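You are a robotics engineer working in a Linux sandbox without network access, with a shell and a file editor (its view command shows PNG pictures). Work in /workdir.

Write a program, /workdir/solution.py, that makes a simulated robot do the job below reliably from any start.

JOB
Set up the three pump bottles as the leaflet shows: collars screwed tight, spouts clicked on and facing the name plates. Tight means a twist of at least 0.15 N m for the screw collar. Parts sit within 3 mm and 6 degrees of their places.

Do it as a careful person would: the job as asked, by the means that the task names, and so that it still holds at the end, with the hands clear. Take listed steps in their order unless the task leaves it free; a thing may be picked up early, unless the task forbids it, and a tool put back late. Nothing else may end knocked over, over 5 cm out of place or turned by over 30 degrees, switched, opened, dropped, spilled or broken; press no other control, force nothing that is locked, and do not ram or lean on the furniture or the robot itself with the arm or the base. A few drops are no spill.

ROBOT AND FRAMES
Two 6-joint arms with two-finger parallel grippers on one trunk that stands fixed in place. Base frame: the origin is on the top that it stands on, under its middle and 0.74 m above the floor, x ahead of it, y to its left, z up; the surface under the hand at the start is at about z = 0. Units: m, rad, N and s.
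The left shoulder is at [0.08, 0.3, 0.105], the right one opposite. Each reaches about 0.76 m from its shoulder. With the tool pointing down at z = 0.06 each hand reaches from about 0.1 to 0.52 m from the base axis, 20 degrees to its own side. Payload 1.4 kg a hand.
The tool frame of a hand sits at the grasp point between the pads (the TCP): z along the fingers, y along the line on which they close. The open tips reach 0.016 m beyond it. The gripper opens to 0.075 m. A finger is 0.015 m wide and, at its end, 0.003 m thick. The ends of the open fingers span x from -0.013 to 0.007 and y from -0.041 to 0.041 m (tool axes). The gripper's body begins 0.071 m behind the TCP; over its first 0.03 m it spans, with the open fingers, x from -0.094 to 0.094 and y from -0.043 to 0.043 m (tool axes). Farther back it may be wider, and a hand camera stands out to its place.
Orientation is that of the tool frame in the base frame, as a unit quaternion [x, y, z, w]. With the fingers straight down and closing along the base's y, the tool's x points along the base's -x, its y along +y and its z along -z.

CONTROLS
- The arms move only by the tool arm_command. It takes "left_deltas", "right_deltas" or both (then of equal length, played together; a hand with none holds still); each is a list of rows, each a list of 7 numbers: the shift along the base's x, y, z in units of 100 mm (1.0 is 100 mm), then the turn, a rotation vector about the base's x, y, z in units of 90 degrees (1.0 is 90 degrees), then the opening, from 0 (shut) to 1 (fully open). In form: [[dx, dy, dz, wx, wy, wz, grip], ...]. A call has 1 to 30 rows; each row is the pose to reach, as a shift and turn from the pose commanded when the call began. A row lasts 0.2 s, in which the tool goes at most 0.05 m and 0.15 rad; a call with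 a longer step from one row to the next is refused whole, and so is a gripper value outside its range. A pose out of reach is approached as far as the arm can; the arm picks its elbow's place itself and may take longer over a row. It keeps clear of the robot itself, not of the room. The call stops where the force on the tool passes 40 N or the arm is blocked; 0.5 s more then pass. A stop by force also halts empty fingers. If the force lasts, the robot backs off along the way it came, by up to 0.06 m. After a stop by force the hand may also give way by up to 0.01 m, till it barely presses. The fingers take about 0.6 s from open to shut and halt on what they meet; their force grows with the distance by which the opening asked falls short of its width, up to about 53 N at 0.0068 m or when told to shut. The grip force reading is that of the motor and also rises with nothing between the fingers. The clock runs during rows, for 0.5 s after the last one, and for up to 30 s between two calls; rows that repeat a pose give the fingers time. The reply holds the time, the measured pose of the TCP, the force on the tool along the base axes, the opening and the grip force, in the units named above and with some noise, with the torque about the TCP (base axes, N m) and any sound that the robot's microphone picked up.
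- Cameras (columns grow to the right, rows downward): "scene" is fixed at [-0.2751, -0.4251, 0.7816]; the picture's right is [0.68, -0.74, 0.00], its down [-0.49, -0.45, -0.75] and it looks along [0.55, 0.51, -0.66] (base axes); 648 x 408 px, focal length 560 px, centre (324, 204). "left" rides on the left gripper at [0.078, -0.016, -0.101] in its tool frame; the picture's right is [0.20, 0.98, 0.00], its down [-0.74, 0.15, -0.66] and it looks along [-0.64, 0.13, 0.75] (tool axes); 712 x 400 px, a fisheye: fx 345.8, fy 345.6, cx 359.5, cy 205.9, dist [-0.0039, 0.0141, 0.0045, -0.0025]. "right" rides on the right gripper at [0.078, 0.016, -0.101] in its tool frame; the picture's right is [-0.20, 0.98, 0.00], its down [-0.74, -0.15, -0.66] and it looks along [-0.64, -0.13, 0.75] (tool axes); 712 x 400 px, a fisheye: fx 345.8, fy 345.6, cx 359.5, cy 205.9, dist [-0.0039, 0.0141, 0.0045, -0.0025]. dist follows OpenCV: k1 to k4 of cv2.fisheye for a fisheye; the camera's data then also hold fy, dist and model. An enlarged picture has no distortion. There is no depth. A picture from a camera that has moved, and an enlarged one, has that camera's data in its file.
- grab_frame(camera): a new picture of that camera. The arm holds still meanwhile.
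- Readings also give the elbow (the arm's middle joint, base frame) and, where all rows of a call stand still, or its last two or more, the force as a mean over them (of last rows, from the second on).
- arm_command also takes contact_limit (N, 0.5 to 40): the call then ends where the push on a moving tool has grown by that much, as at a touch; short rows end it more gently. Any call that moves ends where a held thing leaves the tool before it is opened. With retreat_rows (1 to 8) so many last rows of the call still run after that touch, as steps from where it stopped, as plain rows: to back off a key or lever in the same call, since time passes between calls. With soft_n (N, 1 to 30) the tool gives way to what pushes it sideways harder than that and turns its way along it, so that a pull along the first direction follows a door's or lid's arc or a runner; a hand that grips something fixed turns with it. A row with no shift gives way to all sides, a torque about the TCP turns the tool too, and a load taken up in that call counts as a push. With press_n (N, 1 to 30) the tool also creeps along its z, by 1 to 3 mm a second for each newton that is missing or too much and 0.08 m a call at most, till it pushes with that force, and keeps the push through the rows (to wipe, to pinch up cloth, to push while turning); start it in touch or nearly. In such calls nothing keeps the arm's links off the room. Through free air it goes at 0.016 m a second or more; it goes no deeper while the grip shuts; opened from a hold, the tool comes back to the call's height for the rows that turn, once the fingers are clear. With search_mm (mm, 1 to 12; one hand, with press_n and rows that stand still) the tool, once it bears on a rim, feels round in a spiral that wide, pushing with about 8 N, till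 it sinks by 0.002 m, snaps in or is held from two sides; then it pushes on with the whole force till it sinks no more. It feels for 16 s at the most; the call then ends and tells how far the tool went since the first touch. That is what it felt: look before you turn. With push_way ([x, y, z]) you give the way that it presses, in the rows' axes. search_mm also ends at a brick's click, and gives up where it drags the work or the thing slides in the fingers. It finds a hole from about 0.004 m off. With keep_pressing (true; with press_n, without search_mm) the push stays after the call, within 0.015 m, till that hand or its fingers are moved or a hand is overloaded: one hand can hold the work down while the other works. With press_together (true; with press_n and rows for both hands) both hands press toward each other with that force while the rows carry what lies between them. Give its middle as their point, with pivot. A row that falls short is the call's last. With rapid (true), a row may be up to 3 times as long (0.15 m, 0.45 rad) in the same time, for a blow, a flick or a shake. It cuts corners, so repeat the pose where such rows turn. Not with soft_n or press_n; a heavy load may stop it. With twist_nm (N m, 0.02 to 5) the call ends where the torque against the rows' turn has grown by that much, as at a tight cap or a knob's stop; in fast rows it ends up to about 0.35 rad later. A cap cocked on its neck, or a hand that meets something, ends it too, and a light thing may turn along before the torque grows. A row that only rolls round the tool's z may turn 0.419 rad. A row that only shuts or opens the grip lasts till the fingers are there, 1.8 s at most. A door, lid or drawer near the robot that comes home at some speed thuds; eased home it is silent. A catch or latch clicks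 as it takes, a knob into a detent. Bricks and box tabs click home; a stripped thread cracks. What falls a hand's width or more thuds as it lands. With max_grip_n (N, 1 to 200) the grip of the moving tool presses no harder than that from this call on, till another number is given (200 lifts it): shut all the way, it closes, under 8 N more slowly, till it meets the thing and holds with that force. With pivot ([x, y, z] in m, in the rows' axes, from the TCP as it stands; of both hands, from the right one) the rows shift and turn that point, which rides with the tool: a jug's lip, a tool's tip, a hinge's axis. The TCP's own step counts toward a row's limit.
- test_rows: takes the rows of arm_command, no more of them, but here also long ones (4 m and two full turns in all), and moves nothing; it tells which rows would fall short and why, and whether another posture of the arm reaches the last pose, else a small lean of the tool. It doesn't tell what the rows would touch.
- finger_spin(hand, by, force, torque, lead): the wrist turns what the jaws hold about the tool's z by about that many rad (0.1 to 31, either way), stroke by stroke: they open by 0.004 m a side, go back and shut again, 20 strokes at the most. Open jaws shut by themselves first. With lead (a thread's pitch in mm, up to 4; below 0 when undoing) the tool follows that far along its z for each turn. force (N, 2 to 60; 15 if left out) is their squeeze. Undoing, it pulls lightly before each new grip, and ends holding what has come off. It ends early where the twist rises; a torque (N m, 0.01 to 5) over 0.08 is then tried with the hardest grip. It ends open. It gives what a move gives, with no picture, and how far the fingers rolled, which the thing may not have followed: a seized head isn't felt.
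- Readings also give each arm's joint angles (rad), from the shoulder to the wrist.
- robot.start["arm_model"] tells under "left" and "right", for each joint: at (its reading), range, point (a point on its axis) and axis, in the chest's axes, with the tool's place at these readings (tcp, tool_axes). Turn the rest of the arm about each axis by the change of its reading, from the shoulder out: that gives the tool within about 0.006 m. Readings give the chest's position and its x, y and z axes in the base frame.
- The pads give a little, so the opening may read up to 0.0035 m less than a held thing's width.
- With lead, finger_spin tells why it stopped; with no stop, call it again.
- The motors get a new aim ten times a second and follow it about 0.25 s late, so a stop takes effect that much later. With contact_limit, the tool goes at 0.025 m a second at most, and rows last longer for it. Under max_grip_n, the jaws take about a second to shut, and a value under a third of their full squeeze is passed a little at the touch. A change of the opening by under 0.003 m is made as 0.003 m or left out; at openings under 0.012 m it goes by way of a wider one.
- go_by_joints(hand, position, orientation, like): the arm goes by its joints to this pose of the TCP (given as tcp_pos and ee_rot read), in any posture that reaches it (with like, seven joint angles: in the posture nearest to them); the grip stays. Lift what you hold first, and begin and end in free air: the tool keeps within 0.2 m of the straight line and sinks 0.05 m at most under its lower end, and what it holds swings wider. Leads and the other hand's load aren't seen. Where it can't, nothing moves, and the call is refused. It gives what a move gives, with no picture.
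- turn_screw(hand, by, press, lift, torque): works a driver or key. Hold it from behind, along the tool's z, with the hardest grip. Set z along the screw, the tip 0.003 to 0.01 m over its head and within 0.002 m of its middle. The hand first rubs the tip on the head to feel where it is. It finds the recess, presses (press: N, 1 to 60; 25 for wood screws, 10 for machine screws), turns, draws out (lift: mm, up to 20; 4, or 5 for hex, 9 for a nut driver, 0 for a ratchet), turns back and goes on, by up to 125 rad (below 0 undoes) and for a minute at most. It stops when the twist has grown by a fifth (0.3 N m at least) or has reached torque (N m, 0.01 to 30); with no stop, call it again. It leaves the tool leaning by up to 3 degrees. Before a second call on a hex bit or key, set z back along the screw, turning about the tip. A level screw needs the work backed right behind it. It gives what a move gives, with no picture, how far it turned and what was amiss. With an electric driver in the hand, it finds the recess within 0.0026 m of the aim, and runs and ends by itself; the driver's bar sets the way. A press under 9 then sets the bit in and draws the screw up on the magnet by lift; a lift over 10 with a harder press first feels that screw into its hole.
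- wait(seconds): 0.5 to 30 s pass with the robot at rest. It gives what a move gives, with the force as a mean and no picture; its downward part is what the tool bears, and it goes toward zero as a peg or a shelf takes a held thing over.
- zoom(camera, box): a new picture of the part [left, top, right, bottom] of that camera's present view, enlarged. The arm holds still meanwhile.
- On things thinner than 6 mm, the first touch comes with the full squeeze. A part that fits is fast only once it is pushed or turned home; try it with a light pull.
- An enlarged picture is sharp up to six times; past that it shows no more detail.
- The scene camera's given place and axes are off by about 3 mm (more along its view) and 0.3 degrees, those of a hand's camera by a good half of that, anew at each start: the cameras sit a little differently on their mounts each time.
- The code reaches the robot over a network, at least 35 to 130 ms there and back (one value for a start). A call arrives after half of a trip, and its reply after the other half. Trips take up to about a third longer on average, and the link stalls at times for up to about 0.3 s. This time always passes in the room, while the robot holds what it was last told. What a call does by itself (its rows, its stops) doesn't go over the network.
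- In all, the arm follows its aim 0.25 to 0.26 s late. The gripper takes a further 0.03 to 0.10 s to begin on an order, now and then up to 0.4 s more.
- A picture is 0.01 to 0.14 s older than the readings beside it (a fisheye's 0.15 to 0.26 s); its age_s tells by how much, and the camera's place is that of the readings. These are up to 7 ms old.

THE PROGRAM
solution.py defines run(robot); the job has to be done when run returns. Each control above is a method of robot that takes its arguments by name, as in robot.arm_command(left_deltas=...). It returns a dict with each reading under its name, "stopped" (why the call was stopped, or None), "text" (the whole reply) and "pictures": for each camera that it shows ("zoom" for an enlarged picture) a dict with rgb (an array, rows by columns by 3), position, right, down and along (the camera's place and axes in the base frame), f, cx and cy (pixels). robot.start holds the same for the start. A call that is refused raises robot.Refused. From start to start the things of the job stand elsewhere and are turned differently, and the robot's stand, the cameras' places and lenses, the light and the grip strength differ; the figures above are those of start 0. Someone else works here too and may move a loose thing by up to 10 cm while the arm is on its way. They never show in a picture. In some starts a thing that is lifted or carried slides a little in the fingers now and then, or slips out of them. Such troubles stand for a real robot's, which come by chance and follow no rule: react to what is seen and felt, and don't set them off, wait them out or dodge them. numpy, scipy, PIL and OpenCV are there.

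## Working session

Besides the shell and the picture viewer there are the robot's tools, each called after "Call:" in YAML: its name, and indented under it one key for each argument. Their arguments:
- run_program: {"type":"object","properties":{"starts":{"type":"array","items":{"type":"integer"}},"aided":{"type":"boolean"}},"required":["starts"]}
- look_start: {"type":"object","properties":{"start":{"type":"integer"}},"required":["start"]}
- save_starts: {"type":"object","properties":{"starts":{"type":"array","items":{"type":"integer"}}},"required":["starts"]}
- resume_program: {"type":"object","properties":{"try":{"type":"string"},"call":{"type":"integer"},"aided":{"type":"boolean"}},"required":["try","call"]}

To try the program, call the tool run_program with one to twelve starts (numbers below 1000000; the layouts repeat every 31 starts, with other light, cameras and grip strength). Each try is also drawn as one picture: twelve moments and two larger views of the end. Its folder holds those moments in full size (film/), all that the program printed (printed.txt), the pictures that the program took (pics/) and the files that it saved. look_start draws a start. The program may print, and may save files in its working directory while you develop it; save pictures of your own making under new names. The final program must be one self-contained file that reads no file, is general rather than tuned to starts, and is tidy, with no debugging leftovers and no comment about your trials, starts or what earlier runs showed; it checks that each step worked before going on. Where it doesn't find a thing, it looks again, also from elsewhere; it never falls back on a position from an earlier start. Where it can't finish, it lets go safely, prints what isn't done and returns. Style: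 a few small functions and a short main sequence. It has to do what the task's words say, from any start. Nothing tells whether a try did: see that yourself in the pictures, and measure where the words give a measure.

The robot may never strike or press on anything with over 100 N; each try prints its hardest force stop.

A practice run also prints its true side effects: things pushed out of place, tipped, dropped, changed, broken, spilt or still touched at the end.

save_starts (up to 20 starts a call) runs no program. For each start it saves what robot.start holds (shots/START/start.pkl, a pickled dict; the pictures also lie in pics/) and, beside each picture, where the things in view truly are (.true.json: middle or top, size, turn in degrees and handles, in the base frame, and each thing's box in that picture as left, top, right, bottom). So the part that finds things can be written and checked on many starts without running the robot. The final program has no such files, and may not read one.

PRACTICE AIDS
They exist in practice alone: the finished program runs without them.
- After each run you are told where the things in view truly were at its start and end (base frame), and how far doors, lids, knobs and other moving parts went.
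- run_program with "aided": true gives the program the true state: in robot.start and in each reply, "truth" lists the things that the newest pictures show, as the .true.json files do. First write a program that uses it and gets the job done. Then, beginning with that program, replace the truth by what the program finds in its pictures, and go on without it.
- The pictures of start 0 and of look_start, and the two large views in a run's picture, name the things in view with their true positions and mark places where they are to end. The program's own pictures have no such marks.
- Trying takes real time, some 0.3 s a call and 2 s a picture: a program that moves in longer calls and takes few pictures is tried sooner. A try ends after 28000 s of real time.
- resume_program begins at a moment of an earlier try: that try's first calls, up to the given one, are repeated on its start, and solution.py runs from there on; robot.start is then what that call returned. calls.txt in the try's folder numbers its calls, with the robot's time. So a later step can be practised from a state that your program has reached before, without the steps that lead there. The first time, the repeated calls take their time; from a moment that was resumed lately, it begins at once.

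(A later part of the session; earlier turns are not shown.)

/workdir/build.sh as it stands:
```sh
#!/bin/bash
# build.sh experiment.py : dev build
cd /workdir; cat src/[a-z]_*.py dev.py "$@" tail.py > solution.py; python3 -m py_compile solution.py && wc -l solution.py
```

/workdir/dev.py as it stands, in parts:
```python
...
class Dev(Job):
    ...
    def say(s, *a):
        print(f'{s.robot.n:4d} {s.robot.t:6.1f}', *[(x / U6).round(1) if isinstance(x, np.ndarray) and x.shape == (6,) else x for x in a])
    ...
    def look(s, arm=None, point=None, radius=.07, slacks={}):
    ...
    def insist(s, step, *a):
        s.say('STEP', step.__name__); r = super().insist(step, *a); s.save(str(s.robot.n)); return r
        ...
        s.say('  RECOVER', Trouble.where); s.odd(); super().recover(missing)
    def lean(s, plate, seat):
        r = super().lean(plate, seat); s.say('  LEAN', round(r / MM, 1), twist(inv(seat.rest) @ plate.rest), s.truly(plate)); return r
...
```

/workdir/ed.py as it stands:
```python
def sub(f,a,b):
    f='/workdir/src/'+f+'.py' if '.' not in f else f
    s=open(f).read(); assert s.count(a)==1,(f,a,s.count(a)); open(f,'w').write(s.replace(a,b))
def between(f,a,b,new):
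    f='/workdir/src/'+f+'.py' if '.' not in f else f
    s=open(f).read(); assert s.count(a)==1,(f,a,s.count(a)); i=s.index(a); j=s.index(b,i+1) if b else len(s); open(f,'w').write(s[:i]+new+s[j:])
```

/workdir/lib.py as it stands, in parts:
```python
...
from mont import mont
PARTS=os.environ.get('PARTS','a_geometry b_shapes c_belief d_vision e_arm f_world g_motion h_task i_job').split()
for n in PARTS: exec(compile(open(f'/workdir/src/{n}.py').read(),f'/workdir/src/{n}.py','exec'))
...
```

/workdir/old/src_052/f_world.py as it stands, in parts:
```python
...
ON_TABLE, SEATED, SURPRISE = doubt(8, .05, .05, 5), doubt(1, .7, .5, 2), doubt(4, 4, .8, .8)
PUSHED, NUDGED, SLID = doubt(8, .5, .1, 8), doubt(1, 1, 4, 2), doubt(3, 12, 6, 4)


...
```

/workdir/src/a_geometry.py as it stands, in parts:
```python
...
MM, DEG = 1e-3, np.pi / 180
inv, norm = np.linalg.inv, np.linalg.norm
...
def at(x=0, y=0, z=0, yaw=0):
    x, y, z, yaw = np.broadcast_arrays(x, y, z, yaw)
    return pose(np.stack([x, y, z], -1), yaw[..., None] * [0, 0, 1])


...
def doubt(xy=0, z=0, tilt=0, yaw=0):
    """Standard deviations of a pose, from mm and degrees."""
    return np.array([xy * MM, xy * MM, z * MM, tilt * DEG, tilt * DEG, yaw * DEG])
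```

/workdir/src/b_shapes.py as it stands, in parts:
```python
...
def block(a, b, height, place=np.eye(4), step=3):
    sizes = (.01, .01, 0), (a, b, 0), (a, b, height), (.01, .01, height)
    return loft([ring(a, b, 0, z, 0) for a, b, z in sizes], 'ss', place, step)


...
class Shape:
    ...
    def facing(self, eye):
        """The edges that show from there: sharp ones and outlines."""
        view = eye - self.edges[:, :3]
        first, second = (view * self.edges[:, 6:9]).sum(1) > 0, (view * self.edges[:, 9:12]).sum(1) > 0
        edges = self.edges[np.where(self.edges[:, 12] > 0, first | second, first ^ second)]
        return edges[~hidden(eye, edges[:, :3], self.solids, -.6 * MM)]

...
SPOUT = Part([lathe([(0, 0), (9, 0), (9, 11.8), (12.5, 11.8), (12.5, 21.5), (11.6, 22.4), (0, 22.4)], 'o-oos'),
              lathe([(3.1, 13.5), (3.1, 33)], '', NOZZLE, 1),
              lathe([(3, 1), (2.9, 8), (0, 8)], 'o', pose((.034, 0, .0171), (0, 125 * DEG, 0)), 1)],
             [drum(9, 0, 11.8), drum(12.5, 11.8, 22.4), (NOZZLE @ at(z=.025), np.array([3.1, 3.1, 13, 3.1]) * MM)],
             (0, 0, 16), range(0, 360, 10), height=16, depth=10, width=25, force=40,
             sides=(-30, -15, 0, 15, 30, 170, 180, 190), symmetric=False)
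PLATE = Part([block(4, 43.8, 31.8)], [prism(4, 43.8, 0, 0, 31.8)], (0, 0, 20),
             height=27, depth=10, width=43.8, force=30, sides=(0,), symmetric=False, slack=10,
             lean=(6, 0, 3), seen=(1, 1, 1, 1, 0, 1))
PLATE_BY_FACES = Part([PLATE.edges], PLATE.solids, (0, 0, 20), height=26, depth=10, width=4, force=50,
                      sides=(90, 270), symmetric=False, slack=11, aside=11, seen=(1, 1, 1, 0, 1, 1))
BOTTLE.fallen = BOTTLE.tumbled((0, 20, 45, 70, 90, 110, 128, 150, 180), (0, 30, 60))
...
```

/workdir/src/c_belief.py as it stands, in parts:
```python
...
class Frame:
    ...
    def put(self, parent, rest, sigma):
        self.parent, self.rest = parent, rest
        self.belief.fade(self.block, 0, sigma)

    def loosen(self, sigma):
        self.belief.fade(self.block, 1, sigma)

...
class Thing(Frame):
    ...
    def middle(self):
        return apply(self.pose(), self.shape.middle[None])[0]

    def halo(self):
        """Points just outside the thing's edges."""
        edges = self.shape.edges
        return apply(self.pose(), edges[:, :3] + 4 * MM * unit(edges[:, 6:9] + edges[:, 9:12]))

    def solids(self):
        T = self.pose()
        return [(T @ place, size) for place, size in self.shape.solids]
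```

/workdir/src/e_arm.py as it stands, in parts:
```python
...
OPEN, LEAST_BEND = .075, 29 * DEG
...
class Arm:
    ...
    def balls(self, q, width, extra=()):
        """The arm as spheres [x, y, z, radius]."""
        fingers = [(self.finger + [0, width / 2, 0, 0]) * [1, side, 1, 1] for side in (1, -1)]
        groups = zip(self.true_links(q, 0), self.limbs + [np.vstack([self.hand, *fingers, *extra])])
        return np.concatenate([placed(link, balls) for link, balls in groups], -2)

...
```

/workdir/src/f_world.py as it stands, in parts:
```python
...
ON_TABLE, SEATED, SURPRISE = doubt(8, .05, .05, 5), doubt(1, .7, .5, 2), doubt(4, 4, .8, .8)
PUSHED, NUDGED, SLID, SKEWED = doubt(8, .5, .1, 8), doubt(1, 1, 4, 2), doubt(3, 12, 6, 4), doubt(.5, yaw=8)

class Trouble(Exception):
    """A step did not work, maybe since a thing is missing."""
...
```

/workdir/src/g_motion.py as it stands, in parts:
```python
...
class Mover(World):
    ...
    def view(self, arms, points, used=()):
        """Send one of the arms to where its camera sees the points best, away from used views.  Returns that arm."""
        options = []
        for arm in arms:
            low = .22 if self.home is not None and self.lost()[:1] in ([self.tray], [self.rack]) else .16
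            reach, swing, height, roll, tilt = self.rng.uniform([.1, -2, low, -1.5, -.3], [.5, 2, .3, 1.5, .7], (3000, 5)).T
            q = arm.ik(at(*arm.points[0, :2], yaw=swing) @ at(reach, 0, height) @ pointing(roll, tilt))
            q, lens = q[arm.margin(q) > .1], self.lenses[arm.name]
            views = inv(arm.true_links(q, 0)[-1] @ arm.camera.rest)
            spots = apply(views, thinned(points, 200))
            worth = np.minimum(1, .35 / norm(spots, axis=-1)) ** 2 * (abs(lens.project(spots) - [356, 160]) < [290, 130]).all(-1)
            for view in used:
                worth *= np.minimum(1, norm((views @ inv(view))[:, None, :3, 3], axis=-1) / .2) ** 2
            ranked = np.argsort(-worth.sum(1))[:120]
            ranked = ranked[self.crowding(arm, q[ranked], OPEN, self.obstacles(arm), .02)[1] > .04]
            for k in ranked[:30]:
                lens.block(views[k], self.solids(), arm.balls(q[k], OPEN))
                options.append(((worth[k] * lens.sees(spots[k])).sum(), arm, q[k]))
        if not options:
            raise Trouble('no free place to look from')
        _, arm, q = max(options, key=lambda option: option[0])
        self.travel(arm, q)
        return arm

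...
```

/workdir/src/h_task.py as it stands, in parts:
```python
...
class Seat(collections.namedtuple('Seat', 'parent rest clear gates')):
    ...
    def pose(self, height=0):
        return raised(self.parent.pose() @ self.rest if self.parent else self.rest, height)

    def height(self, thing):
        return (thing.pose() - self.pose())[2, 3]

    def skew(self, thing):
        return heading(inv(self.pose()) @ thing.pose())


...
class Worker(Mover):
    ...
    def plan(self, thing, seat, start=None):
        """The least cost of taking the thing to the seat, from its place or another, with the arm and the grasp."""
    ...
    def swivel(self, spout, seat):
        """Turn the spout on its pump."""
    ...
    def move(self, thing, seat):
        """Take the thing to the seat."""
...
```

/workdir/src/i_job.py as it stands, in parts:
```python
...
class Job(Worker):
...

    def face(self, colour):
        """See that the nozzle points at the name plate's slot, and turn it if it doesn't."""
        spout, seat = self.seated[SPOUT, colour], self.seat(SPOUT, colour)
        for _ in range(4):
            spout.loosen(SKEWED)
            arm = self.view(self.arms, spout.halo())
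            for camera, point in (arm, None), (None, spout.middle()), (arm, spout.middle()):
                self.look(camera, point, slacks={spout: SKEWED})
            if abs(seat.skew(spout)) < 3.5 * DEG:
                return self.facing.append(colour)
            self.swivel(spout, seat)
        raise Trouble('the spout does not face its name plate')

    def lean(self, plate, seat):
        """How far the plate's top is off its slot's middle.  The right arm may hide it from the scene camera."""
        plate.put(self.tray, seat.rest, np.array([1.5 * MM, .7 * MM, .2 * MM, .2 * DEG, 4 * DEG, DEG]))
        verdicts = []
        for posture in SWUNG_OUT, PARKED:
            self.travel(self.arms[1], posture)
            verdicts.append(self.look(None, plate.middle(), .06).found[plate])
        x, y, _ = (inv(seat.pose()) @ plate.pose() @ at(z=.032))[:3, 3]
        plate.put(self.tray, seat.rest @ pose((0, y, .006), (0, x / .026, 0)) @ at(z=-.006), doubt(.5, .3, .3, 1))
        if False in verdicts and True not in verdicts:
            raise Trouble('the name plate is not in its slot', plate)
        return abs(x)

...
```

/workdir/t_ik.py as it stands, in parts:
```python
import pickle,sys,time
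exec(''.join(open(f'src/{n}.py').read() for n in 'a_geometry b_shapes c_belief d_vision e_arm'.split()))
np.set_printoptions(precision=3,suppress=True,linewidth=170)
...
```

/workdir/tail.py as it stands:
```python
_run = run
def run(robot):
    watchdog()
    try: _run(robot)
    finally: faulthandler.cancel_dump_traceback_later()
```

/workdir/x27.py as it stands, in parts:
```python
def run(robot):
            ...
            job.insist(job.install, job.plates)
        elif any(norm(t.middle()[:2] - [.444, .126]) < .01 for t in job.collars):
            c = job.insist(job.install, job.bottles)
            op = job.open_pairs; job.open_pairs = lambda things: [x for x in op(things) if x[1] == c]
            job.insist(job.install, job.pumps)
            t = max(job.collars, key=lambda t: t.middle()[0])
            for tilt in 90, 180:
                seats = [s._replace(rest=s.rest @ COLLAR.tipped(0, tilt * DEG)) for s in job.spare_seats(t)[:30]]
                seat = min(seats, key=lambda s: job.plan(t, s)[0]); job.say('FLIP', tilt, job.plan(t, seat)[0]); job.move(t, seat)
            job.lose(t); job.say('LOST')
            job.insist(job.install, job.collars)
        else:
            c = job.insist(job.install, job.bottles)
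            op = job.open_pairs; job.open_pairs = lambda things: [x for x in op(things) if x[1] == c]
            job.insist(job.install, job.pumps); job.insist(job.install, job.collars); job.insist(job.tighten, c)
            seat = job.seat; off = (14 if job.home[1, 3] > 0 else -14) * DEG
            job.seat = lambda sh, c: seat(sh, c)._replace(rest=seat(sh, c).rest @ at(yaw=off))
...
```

View /tmp/a.png

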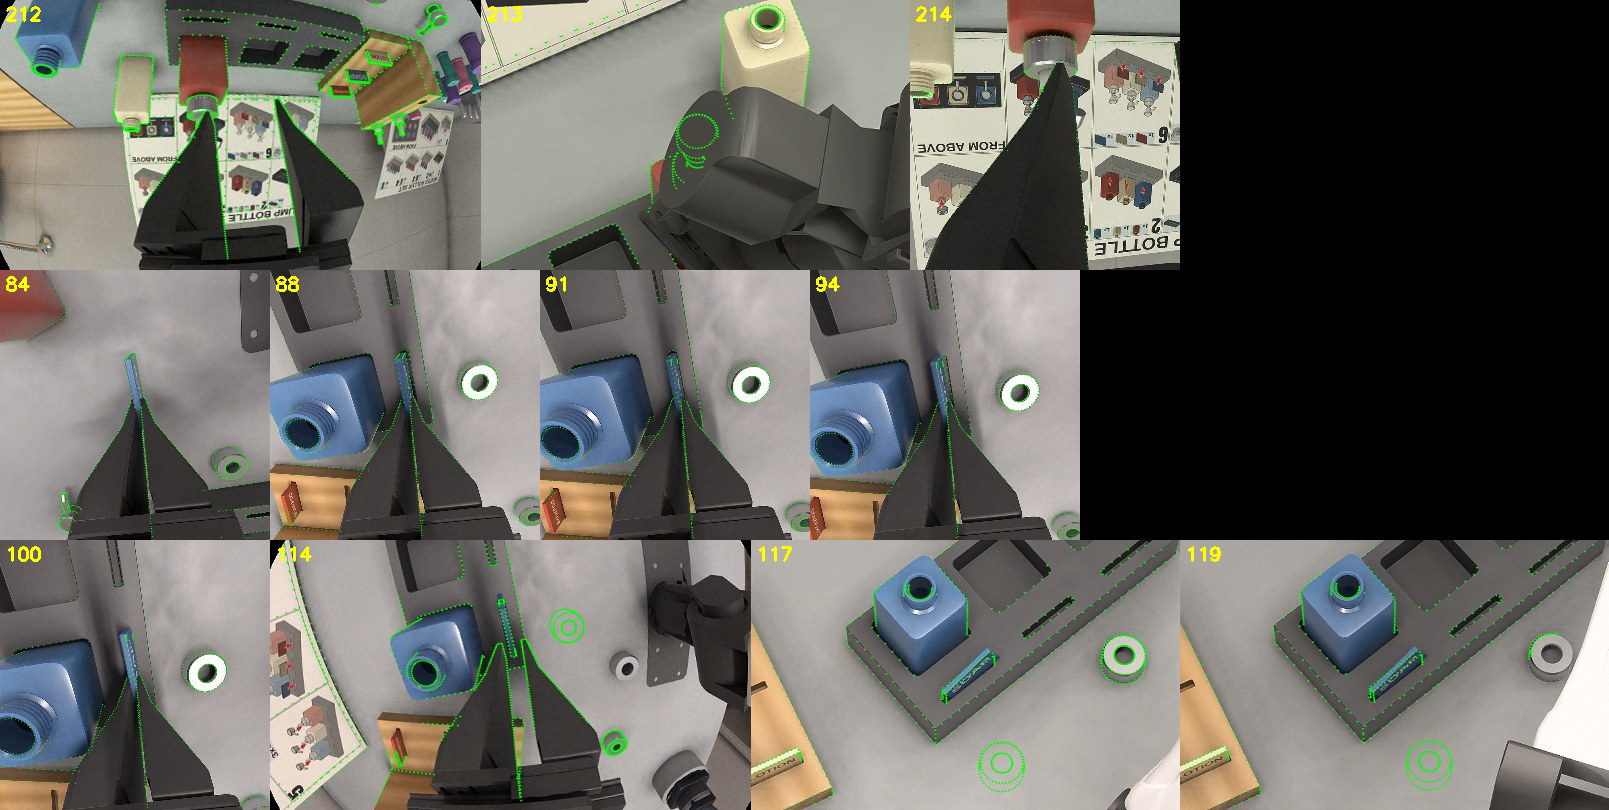

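```bash
cd /workdir && python3 - <<'E'
from ed import *
sub('g_motion', "lens.block(views[k], self.solids(), arm.balls(q[k], OPEN))", "lens.block(views[k], self.solids(), arm.balls(q[k], arm.width))")
sub('b_shapes', "aside=11, seen=(1, 1, 1, 0, 1, 1))", "aside=11, seen=(1, 1, 0, 0, 0, 1))")
between('i_job', '    def face(', '    def lean(', '''    def face(self, colour):
        """See that the nozzle points at the name plate's slot, and turn it if it doesn't."""
        spout, seat, used = self.seated[SPOUT, colour], self.seat(SPOUT, colour), []
        for _ in range(4):
            arm = self.view(self.arms, spout.halo(), used)
            used.append(inv(self.look(arm).pose()))
            spout.loosen(SKEWED)
            if self.look(arm, spout.middle()).found[spout]:
                if abs(seat.skew(spout)) < 3.5 * DEG:
                    return self.facing.append(colour)
                self.swivel(spout, seat)
        raise Trouble('the spout does not face its name plate')

''')
between('i_job', "            verdicts.append(self.look(None, plate.middle(), .06).found[plate])", "        return abs(x)", '''            verdicts.append(self.look(None, plate.middle(), .06, {plate: None if plate.shape is PLATE else COCKED}).found[plate])
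        if seat.height(plate) > .003:
            raise Trouble('the name plate is cocked')
        x, y, _ = (inv(seat.pose()) @ plate.pose() @ at(z=.032))[:3, 3]
        plate.put(self.tray, seat.rest @ pose((0, y, .006), (0, x / .026, 0)) @ at(z=-.006), doubt(.5, .3, .3, 1))
        if False in verdicts and True not in verdicts:
            raise Trouble('the name plate is not in its slot', plate)
''')
sub('f_world', "PUSHED, NUDGED, SLID, SKEWED = doubt(8, .5, .1, 8), doubt(1, 1, 4, 2), doubt(3, 12, 6, 4), doubt(.5, yaw=8)",
 "PUSHED, NUDGED, SLID = doubt(8, .5, .1, 8), doubt(1, 1, 4, 2), doubt(3, 12, 6, 4)\nSKEWED, COCKED = doubt(.5, yaw=9), np.array([0, 3 * MM, 5 * MM, 12 * DEG, 0, 0])")
sub('x27.py', "seat = min(seats, key=lambda s: job.plan(t, s)[0]); job.say('FLIP', tilt, job.plan(t, seat)[0]); job.move(t, seat)",
 "seat = min(seats, key=lambda s: job.plan(t, s)[0]); job.say('FLIP', tilt, job.plan(t, seat)[0]); job.insist(job.move, t, seat)")
E
./build.sh x27.py; sed -n '/FLIP 90/,/Traceback/p' runs/054_start23/printed.txt | cut -c1-200
```

```text
1951 solution.py
  79  145.4 FLIP 90 5.548548763288406
  79  145.4 PICK collar [443. 126.  -0.] right tilt 47 cpu 62
  83   look r w [ 0.1 -0.8  0.6 -0.1 -0.   0. ] tr85 fi92 fi88 tr97 ra91 pu77 co86 ~co85 co86 sp88 na85 na86 na83
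  84   look r z [ 0.1 -0.   0.  -0.1 -0.  -0. ] fi97 fi100 tr92 ra93 pu83 co96 sp89 na96 na91
  86   look r w [-0.2 -0.4 -0.2 -0.  -0.  -0.1] tr79 fi96 fi86 tr95 ra93 pu79 co87 sp72 na70
  88   look r w [-0.  -0.3  0.   0.1 -0.  -0. ] tr80 fi95 fi83 tr92 ra91 pu84 co81 ~co80 co81 sp79 na81
  89  174.1   clasp [ 0.8  0.5  2.  -0.8 -0.5 -0.9] w 30.6
  91   look r z [-0.1  0.4  0.5 -0.1  0.1  0. ] fi88 fi89 tr97 ra94 pu81 co94 sp85 na94 na94
  94   look r w [-0.8  0.1  0.4  0.2 -0.3  0.4] tr87? fi87 fi84 bo92 bo77 co36! sp76
  95   look r z [-0.  -0.   0.  -0.1  0.  -0.1] fi88 fi89 bo88 bo86 co73 ~co79 co73 sp80
  97   look r z [ 1.2 -0.6 -0.3 -0.1  0.1 -0.1] fi87 fi79 bo100 bo77 co81 ~co85 co81 sp84
  99   look r z [-0.2  0.1  0.1 -0.1 -0.  -0.1] fi86 fi72 bo93 bo81 co81 ~co91 co81 sp84
 101   look r z [0.1 0.1 0.2 0.  0.  0. ] fi86 fi77 bo79 bo56 co74 ~co78 co74 sp89
 103  201.2   SLID collar [ 0.3  2.8 -1.5 -4.9  0.1 -0.1] | TRUE [ 239. -185.   19.] foot -2 yaw 178 tilt 90 est [ 236. -187.]
 103   look r z [ 0.1 -0.1  0.1  0.  -0.   0. ] fi85 fi78 bo69 bo17? co79 ~co93 co93 sp17?
 103  201.2   lowered [ 2.1 -1.6 -1.1 -4.8  0.4 -1.1] lag [ 0.5  2.   1.7 -3.8  4.4 -0.8] F [-0.  0. 16.] w 30.6
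 107   look r w [-2.2  1.7 -1.4  0.1 -0.1  0. ] tr65? fi97 fi88 bo81 bo88 co51 ~co66 co51 sp87
 107  206.6   SITS collar [ 0.2 -0.5 -0.3  0.4  0.1 -0. ] | TRUE [ 240. -183.   16.] foot -5 yaw 178 tilt 90 est [ 238. -188.]
 107  206.6 FLIP 180 0.48624430792653967
 107  206.6 PICK collar [ 239. -178.   16.] right tilt 75 cpu 92
 109   look r w [-0.7 -1.4 -0.4  0.1  0.  -0. ] tr78? fi96 fi88 bo81 co71 ~co73 co71
 110   look r z [-0.  -0.2  0.2 -0.1  0.  -0.1] fi100 fi100 bo100 co60
 112   look r w [-0.2 -0.2  0.1 -0.1 -0.   0.1] tr77? fi89 fi89 bo79 co74 ~co78 co74
 113  236.4   clasp [-0.4  0.1  1.  -0.1  0.3  0.1] w 30.6
   [114 arm_command] stopped in row 7 (right hand): the held thing left the tool; the commanded pose is now the measured one
Traceback (most recent call last):
```

Call:
run_program:
  starts: [54,87,56,24]
  aided: true

```text
start 54: the program ran to its end; ended at 354 s after 165 calls; force stops 0; side effects: none; picture: runs/055_start54/film.png
truly, at the start (base frame, m): blue square bottle middle [0.207, -0.067, 0.052], turned 124.0 degrees; white pump middle [0.458, 0.307, 0.072], turned 78.0 degrees; blue name plate middle [0.382, 0.25, 0.024], turned -102.0 degrees; cream square bottle middle [0.346, -0.205, 0.052], turned 51.0 degrees; white pump middle [0.397, 0.32, 0.072], turned 78.0 degrees; cream name plate middle [0.322, 0.263, 0.024], turned -102.0 degrees; red square bottle middle [0.122, -0.061, 0.052], turned 128.0 degrees; white pump middle [0.337, 0.333, 0.072], turned 78.0 degrees; red name plate middle [0.443, 0.237, 0.024], turned -102.0 degrees; screw collar middle [0.152, 0.192, 0.008], turned 39.0 degrees; pump spout middle [0.252, 0.112, 0.011], turned 9.0 degrees; screw collar middle [0.444, 0.126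, 0.008], turned 28.0 degrees; pump spout middle [0.287, -0.094, 0.011], turned 75.0 degrees; screw collar middle [0.133, 0.076, 0.008], turned 53.0 degrees; pump spout middle [0.443, 0.037, 0.011], turned -79.0 degrees; drying rack middle [0.388, 0.279, 0.049], turned 78.0 degrees
truly, at the end (base frame, m): blue square bottle middle [0.207, -0.067, 0.052], turned 124.0 degrees; white pump middle [0.458, 0.307, 0.072], turned 77.0 degrees; blue name plate middle [0.382, 0.25, 0.024], turned -103.0 degrees; cream square bottle middle [0.346, -0.205, 0.052], turned 51.0 degrees; white pump middle [0.398, 0.321, 0.072], turned 77.0 degrees; cream name plate middle [0.321, 0.264, 0.024], turned -103.0 degrees; red square bottle middle [0.354, -0.016, 0.06], turned 91.0 degrees; white pump middle [0.354, -0.015, 0.086], turned 41.0 degrees; red name plate middle [0.442, 0.237, 0.024], turned -103.0 degrees; screw collar middle [0.152, 0.192, 0.008], turned 39.0 degrees; pump spout middle [0.252, 0.112, 0.011], turned 9.0 degrees; screw collar middle [0.199, -0.192, 0.016], turned -130.0 degrees; pump spout middle [0.287, -0.094, 0.011], turned 75.0 degrees; screw collar middle [0.354, -0.016, 0.115], turned 142.0 degrees; pump spout middle [0.443, 0.037, 0.011], turned -79.0 degrees; large hair roller middle [0.235, 0.545, 0.031], turned 90.0 degrees
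                                                                                                                                                                                                                                                                                                                                                                                                                                                                                                                                                                                                                                                                                                                                                                                                                                                                                                                                                                                                                                                                                                                                                                                                                                                                                                                                                                                                                                                                                                                                                                                                                                                                                                                                                                                                                                                                                                                                                                                                                                                                                                                                                                                                                                                                                                                                                                                                                                                                                                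                                                                                                  -

start 87: the program ran to its end; ended at 238 s after 128 calls; force stops 0; side effects: none; picture: runs/055_start87/film.png
truly, at the start (base frame, m): blue square bottle middle [0.423, -0.294, 0.052], turned -103.0 degrees; white pump middle [0.431, -0.131, 0.072], turned 76.0 degrees; blue name plate middle [0.353, -0.186, 0.024], turned -104.0 degrees; cream square bottle middle [0.409, -0.561, 0.052], turned -21.0 degrees; white pump middle [0.371, -0.116, 0.072], turned 76.0 degrees; cream name plate middle [0.293, -0.171, 0.024], turned -104.0 degrees; red square bottle middle [0.012, -0.567, 0.052], turned -167.0 degrees; white pump middle [0.31, -0.101, 0.072], turned 76.0 degrees; red name plate middle [0.413, -0.201, 0.024], turned -104.0 degrees; pump spout middle [0.227, -0.61, 0.011], turned -99.0 degrees; screw collar middle [0.201, -0.418, 0.008], turned -108.0 degrees; pump spout middle [0.316, -0.571, 0.011], turned 7.0 degrees; screw collar middle [0.196, -0.298, 0.008], turned 77.0 degrees; pump spout middle [0.348, -0.638, 0.011], turned 87.0 degrees; roller heater middle [0.285, 0.28, 0.045], turned -90.0 degrees; leaflet middle [0.584, 0.28, 0.133], turned -90.0 degrees
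truly, at the end (base frame, m): blue square bottle middle [0.303, -0.314, 0.06], turned -90.0 degrees; white pump middle [0.431, -0.131, 0.072], turned 76.0 degrees; blue name plate middle [0.252, -0.316, 0.038], turned -90.0 degrees; cream square bottle middle [0.409, -0.561, 0.052], turned -21.0 degrees; white pump middle [0.371, -0.116, 0.072], turned 76.0 degrees; cream name plate middle [0.293, -0.171, 0.024], turned -104.0 degrees; red square bottle middle [0.012, -0.567, 0.052], turned -167.0 degrees; white pump middle [0.31, -0.101, 0.072], turned 76.0 degrees; red name plate middle [0.413, -0.201, 0.024], turned -104.0 degrees; screw collar middle [0.142, -0.128, 0.008], turned 178.0 degrees; pump spout middle [0.227, -0.61, 0.011], turned -99.0 degrees; screw collar middle [0.201, -0.418, 0.008], turned -108.0 degrees; pump spout middle [0.316, -0.571, 0.011], turned 7.0 degrees; screw collar middle [0.196, -0.298, 0.008], turned 77.0 degrees; pump spout middle [0.348, -0.638, 0.011], turned 87.0 degrees; clear lid middle [0.3, 0.53, 0.049], turned 0.0 degrees
                                                                                                                                                                                                                                                                                                                                                                                                                                                                                                                                                                                                                                                                                                                                                                                                                                                                                                                                                                                                                                                                                                                                                                                                                                                                                                                                                              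                                                                                                                                                                                                                                                                                                                                                                                                                                                                                                                                                                                                                                                                                                                                                                                                                                                                                                                                                                                                                                                                                                                                                                                                                                    -

start 56: the program ran to its end; ended at 235 s after 123 calls; force stops 0; side effects: none; picture: runs/055_start56/film.png
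truly, at the start (base frame, m): blue square bottle middle [0.423, -0.294, 0.052], turned -103.0 degrees; white pump middle [0.431, -0.131, 0.072], turned 76.0 degrees; blue name plate middle [0.353, -0.186, 0.024], turned -104.0 degrees; cream square bottle middle [0.409, -0.561, 0.052], turned -21.0 degrees; white pump middle [0.371, -0.116, 0.072], turned 76.0 degrees; cream name plate middle [0.293, -0.171, 0.024], turned -104.0 degrees; red square bottle middle [0.012, -0.567, 0.052], turned -167.0 degrees; white pump middle [0.31, -0.101, 0.072], turned 76.0 degrees; red name plate middle [0.413, -0.201, 0.024], turned -104.0 degrees; screw collar middle [0.142, -0.128, 0.008], turned 178.0 degrees; pump spout middle [0.227, -0.61, 0.011], turned -99.0 degrees; screw collar middle [0.201, -0.418, 0.008], turned -108.0 degrees; pump spout middle [0.316, -0.571, 0.011], turned 7.0 degrees; screw collar middle [0.196, -0.298, 0.008], turned 77.0 degrees; pump spout middle [0.348, -0.638, 0.011], turned 87.0 degrees; roller heater middle [0.285, 0.28, 0.045], turned -90.0 degrees
truly, at the end (base frame, m): blue square bottle middle [0.304, -0.314, 0.06], turned -91.0 degrees; white pump middle [0.431, -0.131, 0.072], turned 76.0 degrees; blue name plate middle [0.253, -0.314, 0.038], turned -89.0 degrees; cream square bottle middle [0.409, -0.561, 0.052], turned -21.0 degrees; white pump middle [0.371, -0.116, 0.072], turned 76.0 degrees; cream name plate middle [0.293, -0.171, 0.024], turned -104.0 degrees; red square bottle middle [0.012, -0.567, 0.052], turned -167.0 degrees; white pump middle [0.31, -0.101, 0.072], turned 76.0 degrees; red name plate middle [0.413, -0.201, 0.024], turned -104.0 degrees; screw collar middle [0.142, -0.128, 0.008], turned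 178.0 degrees; pump spout middle [0.227, -0.61, 0.011], turned -99.0 degrees; screw collar middle [0.201, -0.418, 0.008], turned -108.0 degrees; pump spout middle [0.316, -0.571, 0.011], turned 7.0 degrees; screw collar middle [0.196, -0.298, 0.008], turned 77.0 degrees; pump spout middle [0.348, -0.638, 0.011], turned 87.0 degrees; clear lid middle [0.3, 0.53, 0.049], turned 0.0 degrees
                                                                                                                                                                                                                                                                                                                                                                                                                                                                                                                                                                                                                                                                                                                                                                                                                                                                                                                                                                                                                                                                                                                                                                                                                                                                                                                                                                                                                                                                                                                                                                                                                                                                                                                                                                                                                                                                                                                                                                                                                                                                                        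                                                                                                                                                                                                                                                                                                                                                                                                                                                                                                          -

start 24: the program ran to its end; ended at 450 s after 223 calls; force stops 0; side effects: pump spout is still touched; picture: runs/055_start24/film.png
truly, at the start (base frame, m): blue square bottle middle [0.274, -0.248, 0.052], turned -99.0 degrees; white pump middle [0.446, 0.221, 0.072], turned 96.0 degrees; blue name plate middle [0.391, 0.143, 0.024], turned -84.0 degrees; cream square bottle middle [0.438, -0.209, 0.052], turned 171.0 degrees; white pump middle [0.384, 0.214, 0.072], turned 96.0 degrees; cream name plate middle [0.329, 0.136, 0.024], turned -84.0 degrees; red square bottle middle [0.448, -0.32, 0.052], turned -97.0 degrees; white pump middle [0.322, 0.208, 0.072], turned 96.0 degrees; red name plate middle [0.453, 0.149, 0.024], turned -84.0 degrees; screw collar middle [0.163, 0.176, 0.008], turned -26.0 degrees; pump spout middle [0.241, 0.172, 0.011], turned 101.0 degrees; screw collar middle [0.201, -0.115, 0.008], turned 157.0 degrees; pump spout middle [0.467, 0.013, 0.011], turned -123.0 degrees; screw collar middle [0.236, 0.058, 0.008], turned 26.0 degrees; pump spout middle [0.139, -0.113, 0.011], turned 148.0 degrees; medium hair roller middle [0.363, 0.311, 0.031], turned 90.0 degrees
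truly, at the end (base frame, m): blue square bottle middle [0.274, -0.248, 0.052], turned -99.0 degrees; white pump middle [0.446, 0.221, 0.072], turned 96.0 degrees; blue name plate middle [0.391, 0.143, 0.024], turned -84.0 degrees; cream square bottle middle [0.438, -0.209, 0.052], turned 171.0 degrees; white pump middle [0.384, 0.214, 0.072], turned 96.0 degrees; cream name plate middle [0.329, 0.137, 0.024], turned -84.0 degrees; red square bottle middle [0.355, -0.115, 0.06], turned -86.0 degrees; white pump middle [0.355, -0.115, 0.086], turned 19.0 degrees; red name plate middle [0.453, 0.149, 0.024], turned -84.0 degrees; screw collar middle [0.163, 0.176, 0.008], turned -26.0 degrees; pump spout middle [0.241, 0.172, 0.011], turned 101.0 degrees; screw collar middle [0.355, -0.115, 0.109], turned 140.0 degrees; pump spout middle [0.341, -0.114, 0.149], turned -97.0 degrees; screw collar middle [0.236, 0.058, 0.008], turned 26.0 degrees; pump spout middle [0.139, -0.113, 0.011], turned 148.0 degrees; bottle caddy middle [0.339, -0.04, 0.017], turned -88.0 degrees
                                                                                                                                                                                                                                                                                                                                                                                                                                                                                                                                                                                                                                                                                                                                                                                                                                                                                                                                                                                                                                                                                                                                                                                                                                                                                                                                                             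                                                                                                                                                                                                                                                                                                                                                                                                                                                                                                                                                                                                                                                                                                                                                                                                                                                                                                                                                                                                                                                                                                                                                                                                                                     -
```

```bash
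cd /workdir && F='s/tr[0-9]*?* fi/fi/; s/\(pu\|ra\|bo\|fi\)[0-9]*[?!]* //g'; sed -n '/STEP _face/,$p' runs/055_start24/printed.txt | grep -v "^FINAL\|^- \|  ~\|  \^" | sed "$F" | cut -c1-200; echo; sed -n '/FLIP 90/,$p' runs/055_start54/printed.txt | grep -v "^FINAL\|^- \|  ~\|  \^\| look " | cut -c1-200 | head -50; for s in 56 87; do sed -n '/SITS name/,$p' runs/055_start$s/printed.txt | grep -v "^FINAL\|^- \| look " | cut -c1-150; done
```

```text
 210  416.2 STEP _face
 213   look l w [ 0.2 -0.5  0.3 -0.  -0.1  0.1] tr100 co80 sp60
 214   look l z [-0.3 -0.   0.2  0.   0.1  0. ] co81 sp80
 214  427.7   SWIVEL -15.1 | TRUE [ 340. -112.  149.] foot 138 yaw -105 tilt 0 est [ 349. -108.]
 217   look r w [ 0.2  0.3 -0.1  0.  -0.  -0. ] co78 sp77 ~sp78 sp77 na67
 218   look r z [ 0.1 -0.1 -0.  -0.  -0.1 -0. ] co85 sp90
 220   look r w [ 0.1  0.1 -0.4 -0.1 -0.  -0. ] tr100 co84 sp77 ~sp79 sp77 na94 na72
 221  445.8   clasp [-0.5  0.6 -0.1 -0.3  0.  -0.3] w 24.6
Traceback (most recent call last):
  File "solution.py", line 1824, in release
    try: super().release(arm, seat, *a)
  File "solution.py", line 1463, in release
    thing.put(seat.parent, seat.rest, SEATED)
AttributeError: 'NoneType' object has no attribute 'put'

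During handling of the above exception, another exception occurred:

Traceback (most recent call last):
  File "solution.py", line 1941, in run
    job.insist(job.face, c)
  File "solution.py", line 1837, in insist
    s.say('STEP', step.__name__); r = super().insist(step, *a); s.save(str(s.robot.n)); return r
  File "solution.py", line 1695, in insist
    return step(*arguments)
  File "solution.py", line 1906, in _face
    Job_.face(s, colour); t = s.seated[SPOUT, colour]; s.say('  FACED', round(s.seat(SPOUT, colour).skew(t) / DEG, 1), s.truly(t))
  File "solution.py", line 1638, in face
    self.swivel(spout, seat)
  File "solution.py", line 1908, in _swivel
    s.say('  SWIVEL', round(seat.skew(t) / DEG, 1), s.truly(t)); Job_.swivel(s, t, seat); s.say('  SWIVELLED', round(seat.skew(t) / DEG, 1), s.truly(t))
  File "solution.py", line 1494, in swivel
    self.release(arm, seat)
  File "solution.py", line 1826, in release
    if thing.known(): s.say('  SITS', thing.name, twist(inv(seat.pose()) @ thing.pose()), s.truly(thing))
AttributeError: 'NoneType' object has no attribute 'known'
 223  449.4 END c101 real 488

  77  145.0 FLIP 90 5.340669212010652
  77  145.0 STEP move
  77  145.0 PICK collar [440. 129.  -0.] right tilt 47 cpu 59
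  86  173.0   clasp [-0.4  0.3  0.  -1.  -0.1 -0.2] w 30.2
 100  201.6   lowered [ 3.5 -1.3 -1.2 -0.1  0.1 -1. ] lag [-0.5 -0.2  1.  -4.4  3.7 -0.9] F [3. 3. 6.] w 30.2
 104  206.9   SITS collar [ 4.6 -3.1 -4.3 -4.5  0.9  0. ] | TRUE [ 166. -170.   16.] foot -5 yaw -157 tilt 90 est [ 169. -167.]
 104  206.9 CHECKPOINT 104
 104  206.9 FLIP 180 0.26750204490477897
 104  206.9 STEP move
 104  206.9 PICK collar [ 165. -158.   19.] right tilt 90 cpu 89
 113  241.3   clasp [-0.2  0.2  1.2  0.9  0.4 -0.1] w 30.2
 120  251.5   lowered [-0.7 -0.7 -0.6  0.3 -0.6  0.4] lag [ 0.2  0.7  0.9 -0.8  0.5  0.8] F [-1. -1.  4.] w 30.2
 123  255.8   SITS collar [-0.1 -0.6  0.  -0.4 -0.1  0. ] | TRUE [ 199. -192.   16.] foot -5 yaw -130 tilt 90 est [ 197. -191.]
 123  255.8 CHECKPOINT 123
 123  255.8 LOST
 123  255.8 STEP install
 124  255.8 EXAMINE collar [124.  63.  34.]
      merit 0.65 centre [132.  78.  64.] tilt 1 heading -74
      merit 0.33 centre [130.  67.  73.] tilt 3 heading 80
      merit 0.28 centre [138.  87.  79.] tilt 5 heading -150
      merit 0.27 centre [110.  33.  59.] tilt 90 heading 0
 134  290.4   FOUND | TRUE [133.  76.   8.] foot 0 yaw 53 tilt 0 est [132.  79.]
 134  290.4 PICK collar [132.  80.   3.] left tilt 20 cpu 121
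 140  312.9   clasp [ 1.2  0.7 -0.6  0.1  0.6 -0.2] w 31.0
 150  329.9   lined [0. 0.] [ 0.1 -0.3  3.8  0.2 -0.  -0.5] | TRUE [354. -16. 145.] foot 137 yaw 144 tilt 0 est [352. -14.]
 152  333.0   entered [ 0.4 -0.3 -9.4  0.3  1.9 -0.7] | TRUE [354. -17. 132.] foot 123 yaw 144 tilt 2 est [352. -14.]
 158  340.3   lined [ 0. -0.] [-0.5  0.3  5.6 -0.4  0.2  1. ] | TRUE [354. -16. 128.] foot 119 yaw 146 tilt 0 est [352. -13.]
 160  343.4   entered [-0.5  0.9 -7.5 -0.6  0.7  1.4] | TRUE [354. -16. 115.] foot 106 yaw 142 tilt 0 est [352. -12.]
 160  343.4   lowered [-0.5  0.9 -0.5 -0.6  0.7  1.4] lag [-0.3  1.3 -0.4 -0.1 -0.1  0. ] F [-5.  4. -0.] w 30.6
 163  347.5   SITS collar [-0.5  0.6 -0.2 -0.2  0.3  0. ] | TRUE [354. -16. 115.] foot 107 yaw 142 tilt 0 est [352. -13.]
 163  347.5 CHECKPOINT 163
 165  353.7 END cpu 132 real 394
  81  156.3   SITS name plate [ 0.1  0.  -0.6  0.  -0.3  0.3] | TRUE [  90. -494.   16.] foot 0 yaw 179 tilt 0 est [  91. -492.]
  81  156.3 PICK name plate [  91. -493.   -1.] right tilt 15 cpu 60
  90  172.9   clasp [-1.6  0.7 -0.1  0.4  0.3 -1.5] w 3.2
 102  196.7   lined [-0.  0.] [ 1.3  0.7  4.4 -0.3  0.7  1.8] | TRUE [ 255. -315.   55.] foot 38 yaw -87 tilt 1 est [ 255. -311.]
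 110  208.4   lined [ 0. -0.] [ 1.7  0.9  3.9  0.3 -0.5  0.4] | TRUE [ 254. -315.   54.] foot 38 yaw -89 tilt 0 est [ 255. -312.]
 112  211.6   entered [ 0.1 -0.3 -5.2 -0.7  2.1  0.2] | TRUE [ 253. -316.   45.] foot 29 yaw -89 tilt 3 est [ 254. -312.]
 114  214.4   lowered [ 0.   1.2  0.1  0.1 -0.  -0.1] lag [ 0.2 -0.9  0.9 -0.5  0.   0.4] F [5. 1. 1.] w 2.9
 117  219.1   SITS name plate [-0.1 -1.  -0.1  0.1 -0.   0.9] | TRUE [ 253. -314.   38.] foot 22 yaw -89 tilt 0 est [ 253. -313.]
 122  234.3   LEAN 0.4 [ 0.1  0.7  0.   0.  -0.8  0. ] | TRUE [ 253. -314.   38.] foot 22 yaw -89 tilt 0 est [ 253. -312.]
 122  234.3 CHECKPOINT 122
 123  234.3 END cpu 75 real 264
  80  158.9   SITS name plate [ 0.   0.2 -0.4  0.  -0.3 -0.2] | TRUE [ 112. -561.   16.] foot 0 yaw -172 tilt 0 est [ 110. -565.]
  80  158.9 PICK name plate [ 110. -565.   -0.] right tilt 30 cpu 64
  89  174.1   clasp [ 1.  -1.  -1.6  0.6 -0.1 -1.1] w 3.1
 102  195.4   lined [0. 0.] [ 1.5  0.7  3.7 -0.  -0.1 -0.3] | TRUE [ 254. -315.   54.] foot 38 yaw -90 tilt 0 est [ 254. -318.]
 115  213.7   lined [0. 0.] [ 1.3  0.7  3.4 -0.3 -1.1 -0.3] | TRUE [ 254. -315.   53.] foot 37 yaw -91 tilt 1 est [ 254. -318.]
 117  216.7   entered [-0.6 -0.5 -5.1 -2.4  1.6  0.3] | TRUE [ 253. -315.   45.] foot 28 yaw -90 tilt 3 est [ 253. -319.]
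 119  219.6   lowered [-0.7 -0.4 -0.2  0.  -0.   0.3] lag [-0.4 -0.7  0.5 -0.4 -0.8 -0.4] F [3. 5. 0.] w 3.1
 122  223.7   SITS name plate [-0.5 -1.4 -0.1 -0.1  0.1 -0.5] | TRUE [ 252. -316.   38.] foot 22 yaw -90 tilt 0 est [ 253. -320.]
 127  237.5   LEAN 0.0 [ 0. -0.  0.  0. -0.  0.] | TRUE [ 252. -316.   38.] foot 22 yaw -90 tilt 0 est [ 253. -319.]
 127  237.5 CHECKPOINT 127
 128  237.5 END cpu 79 real 272
```

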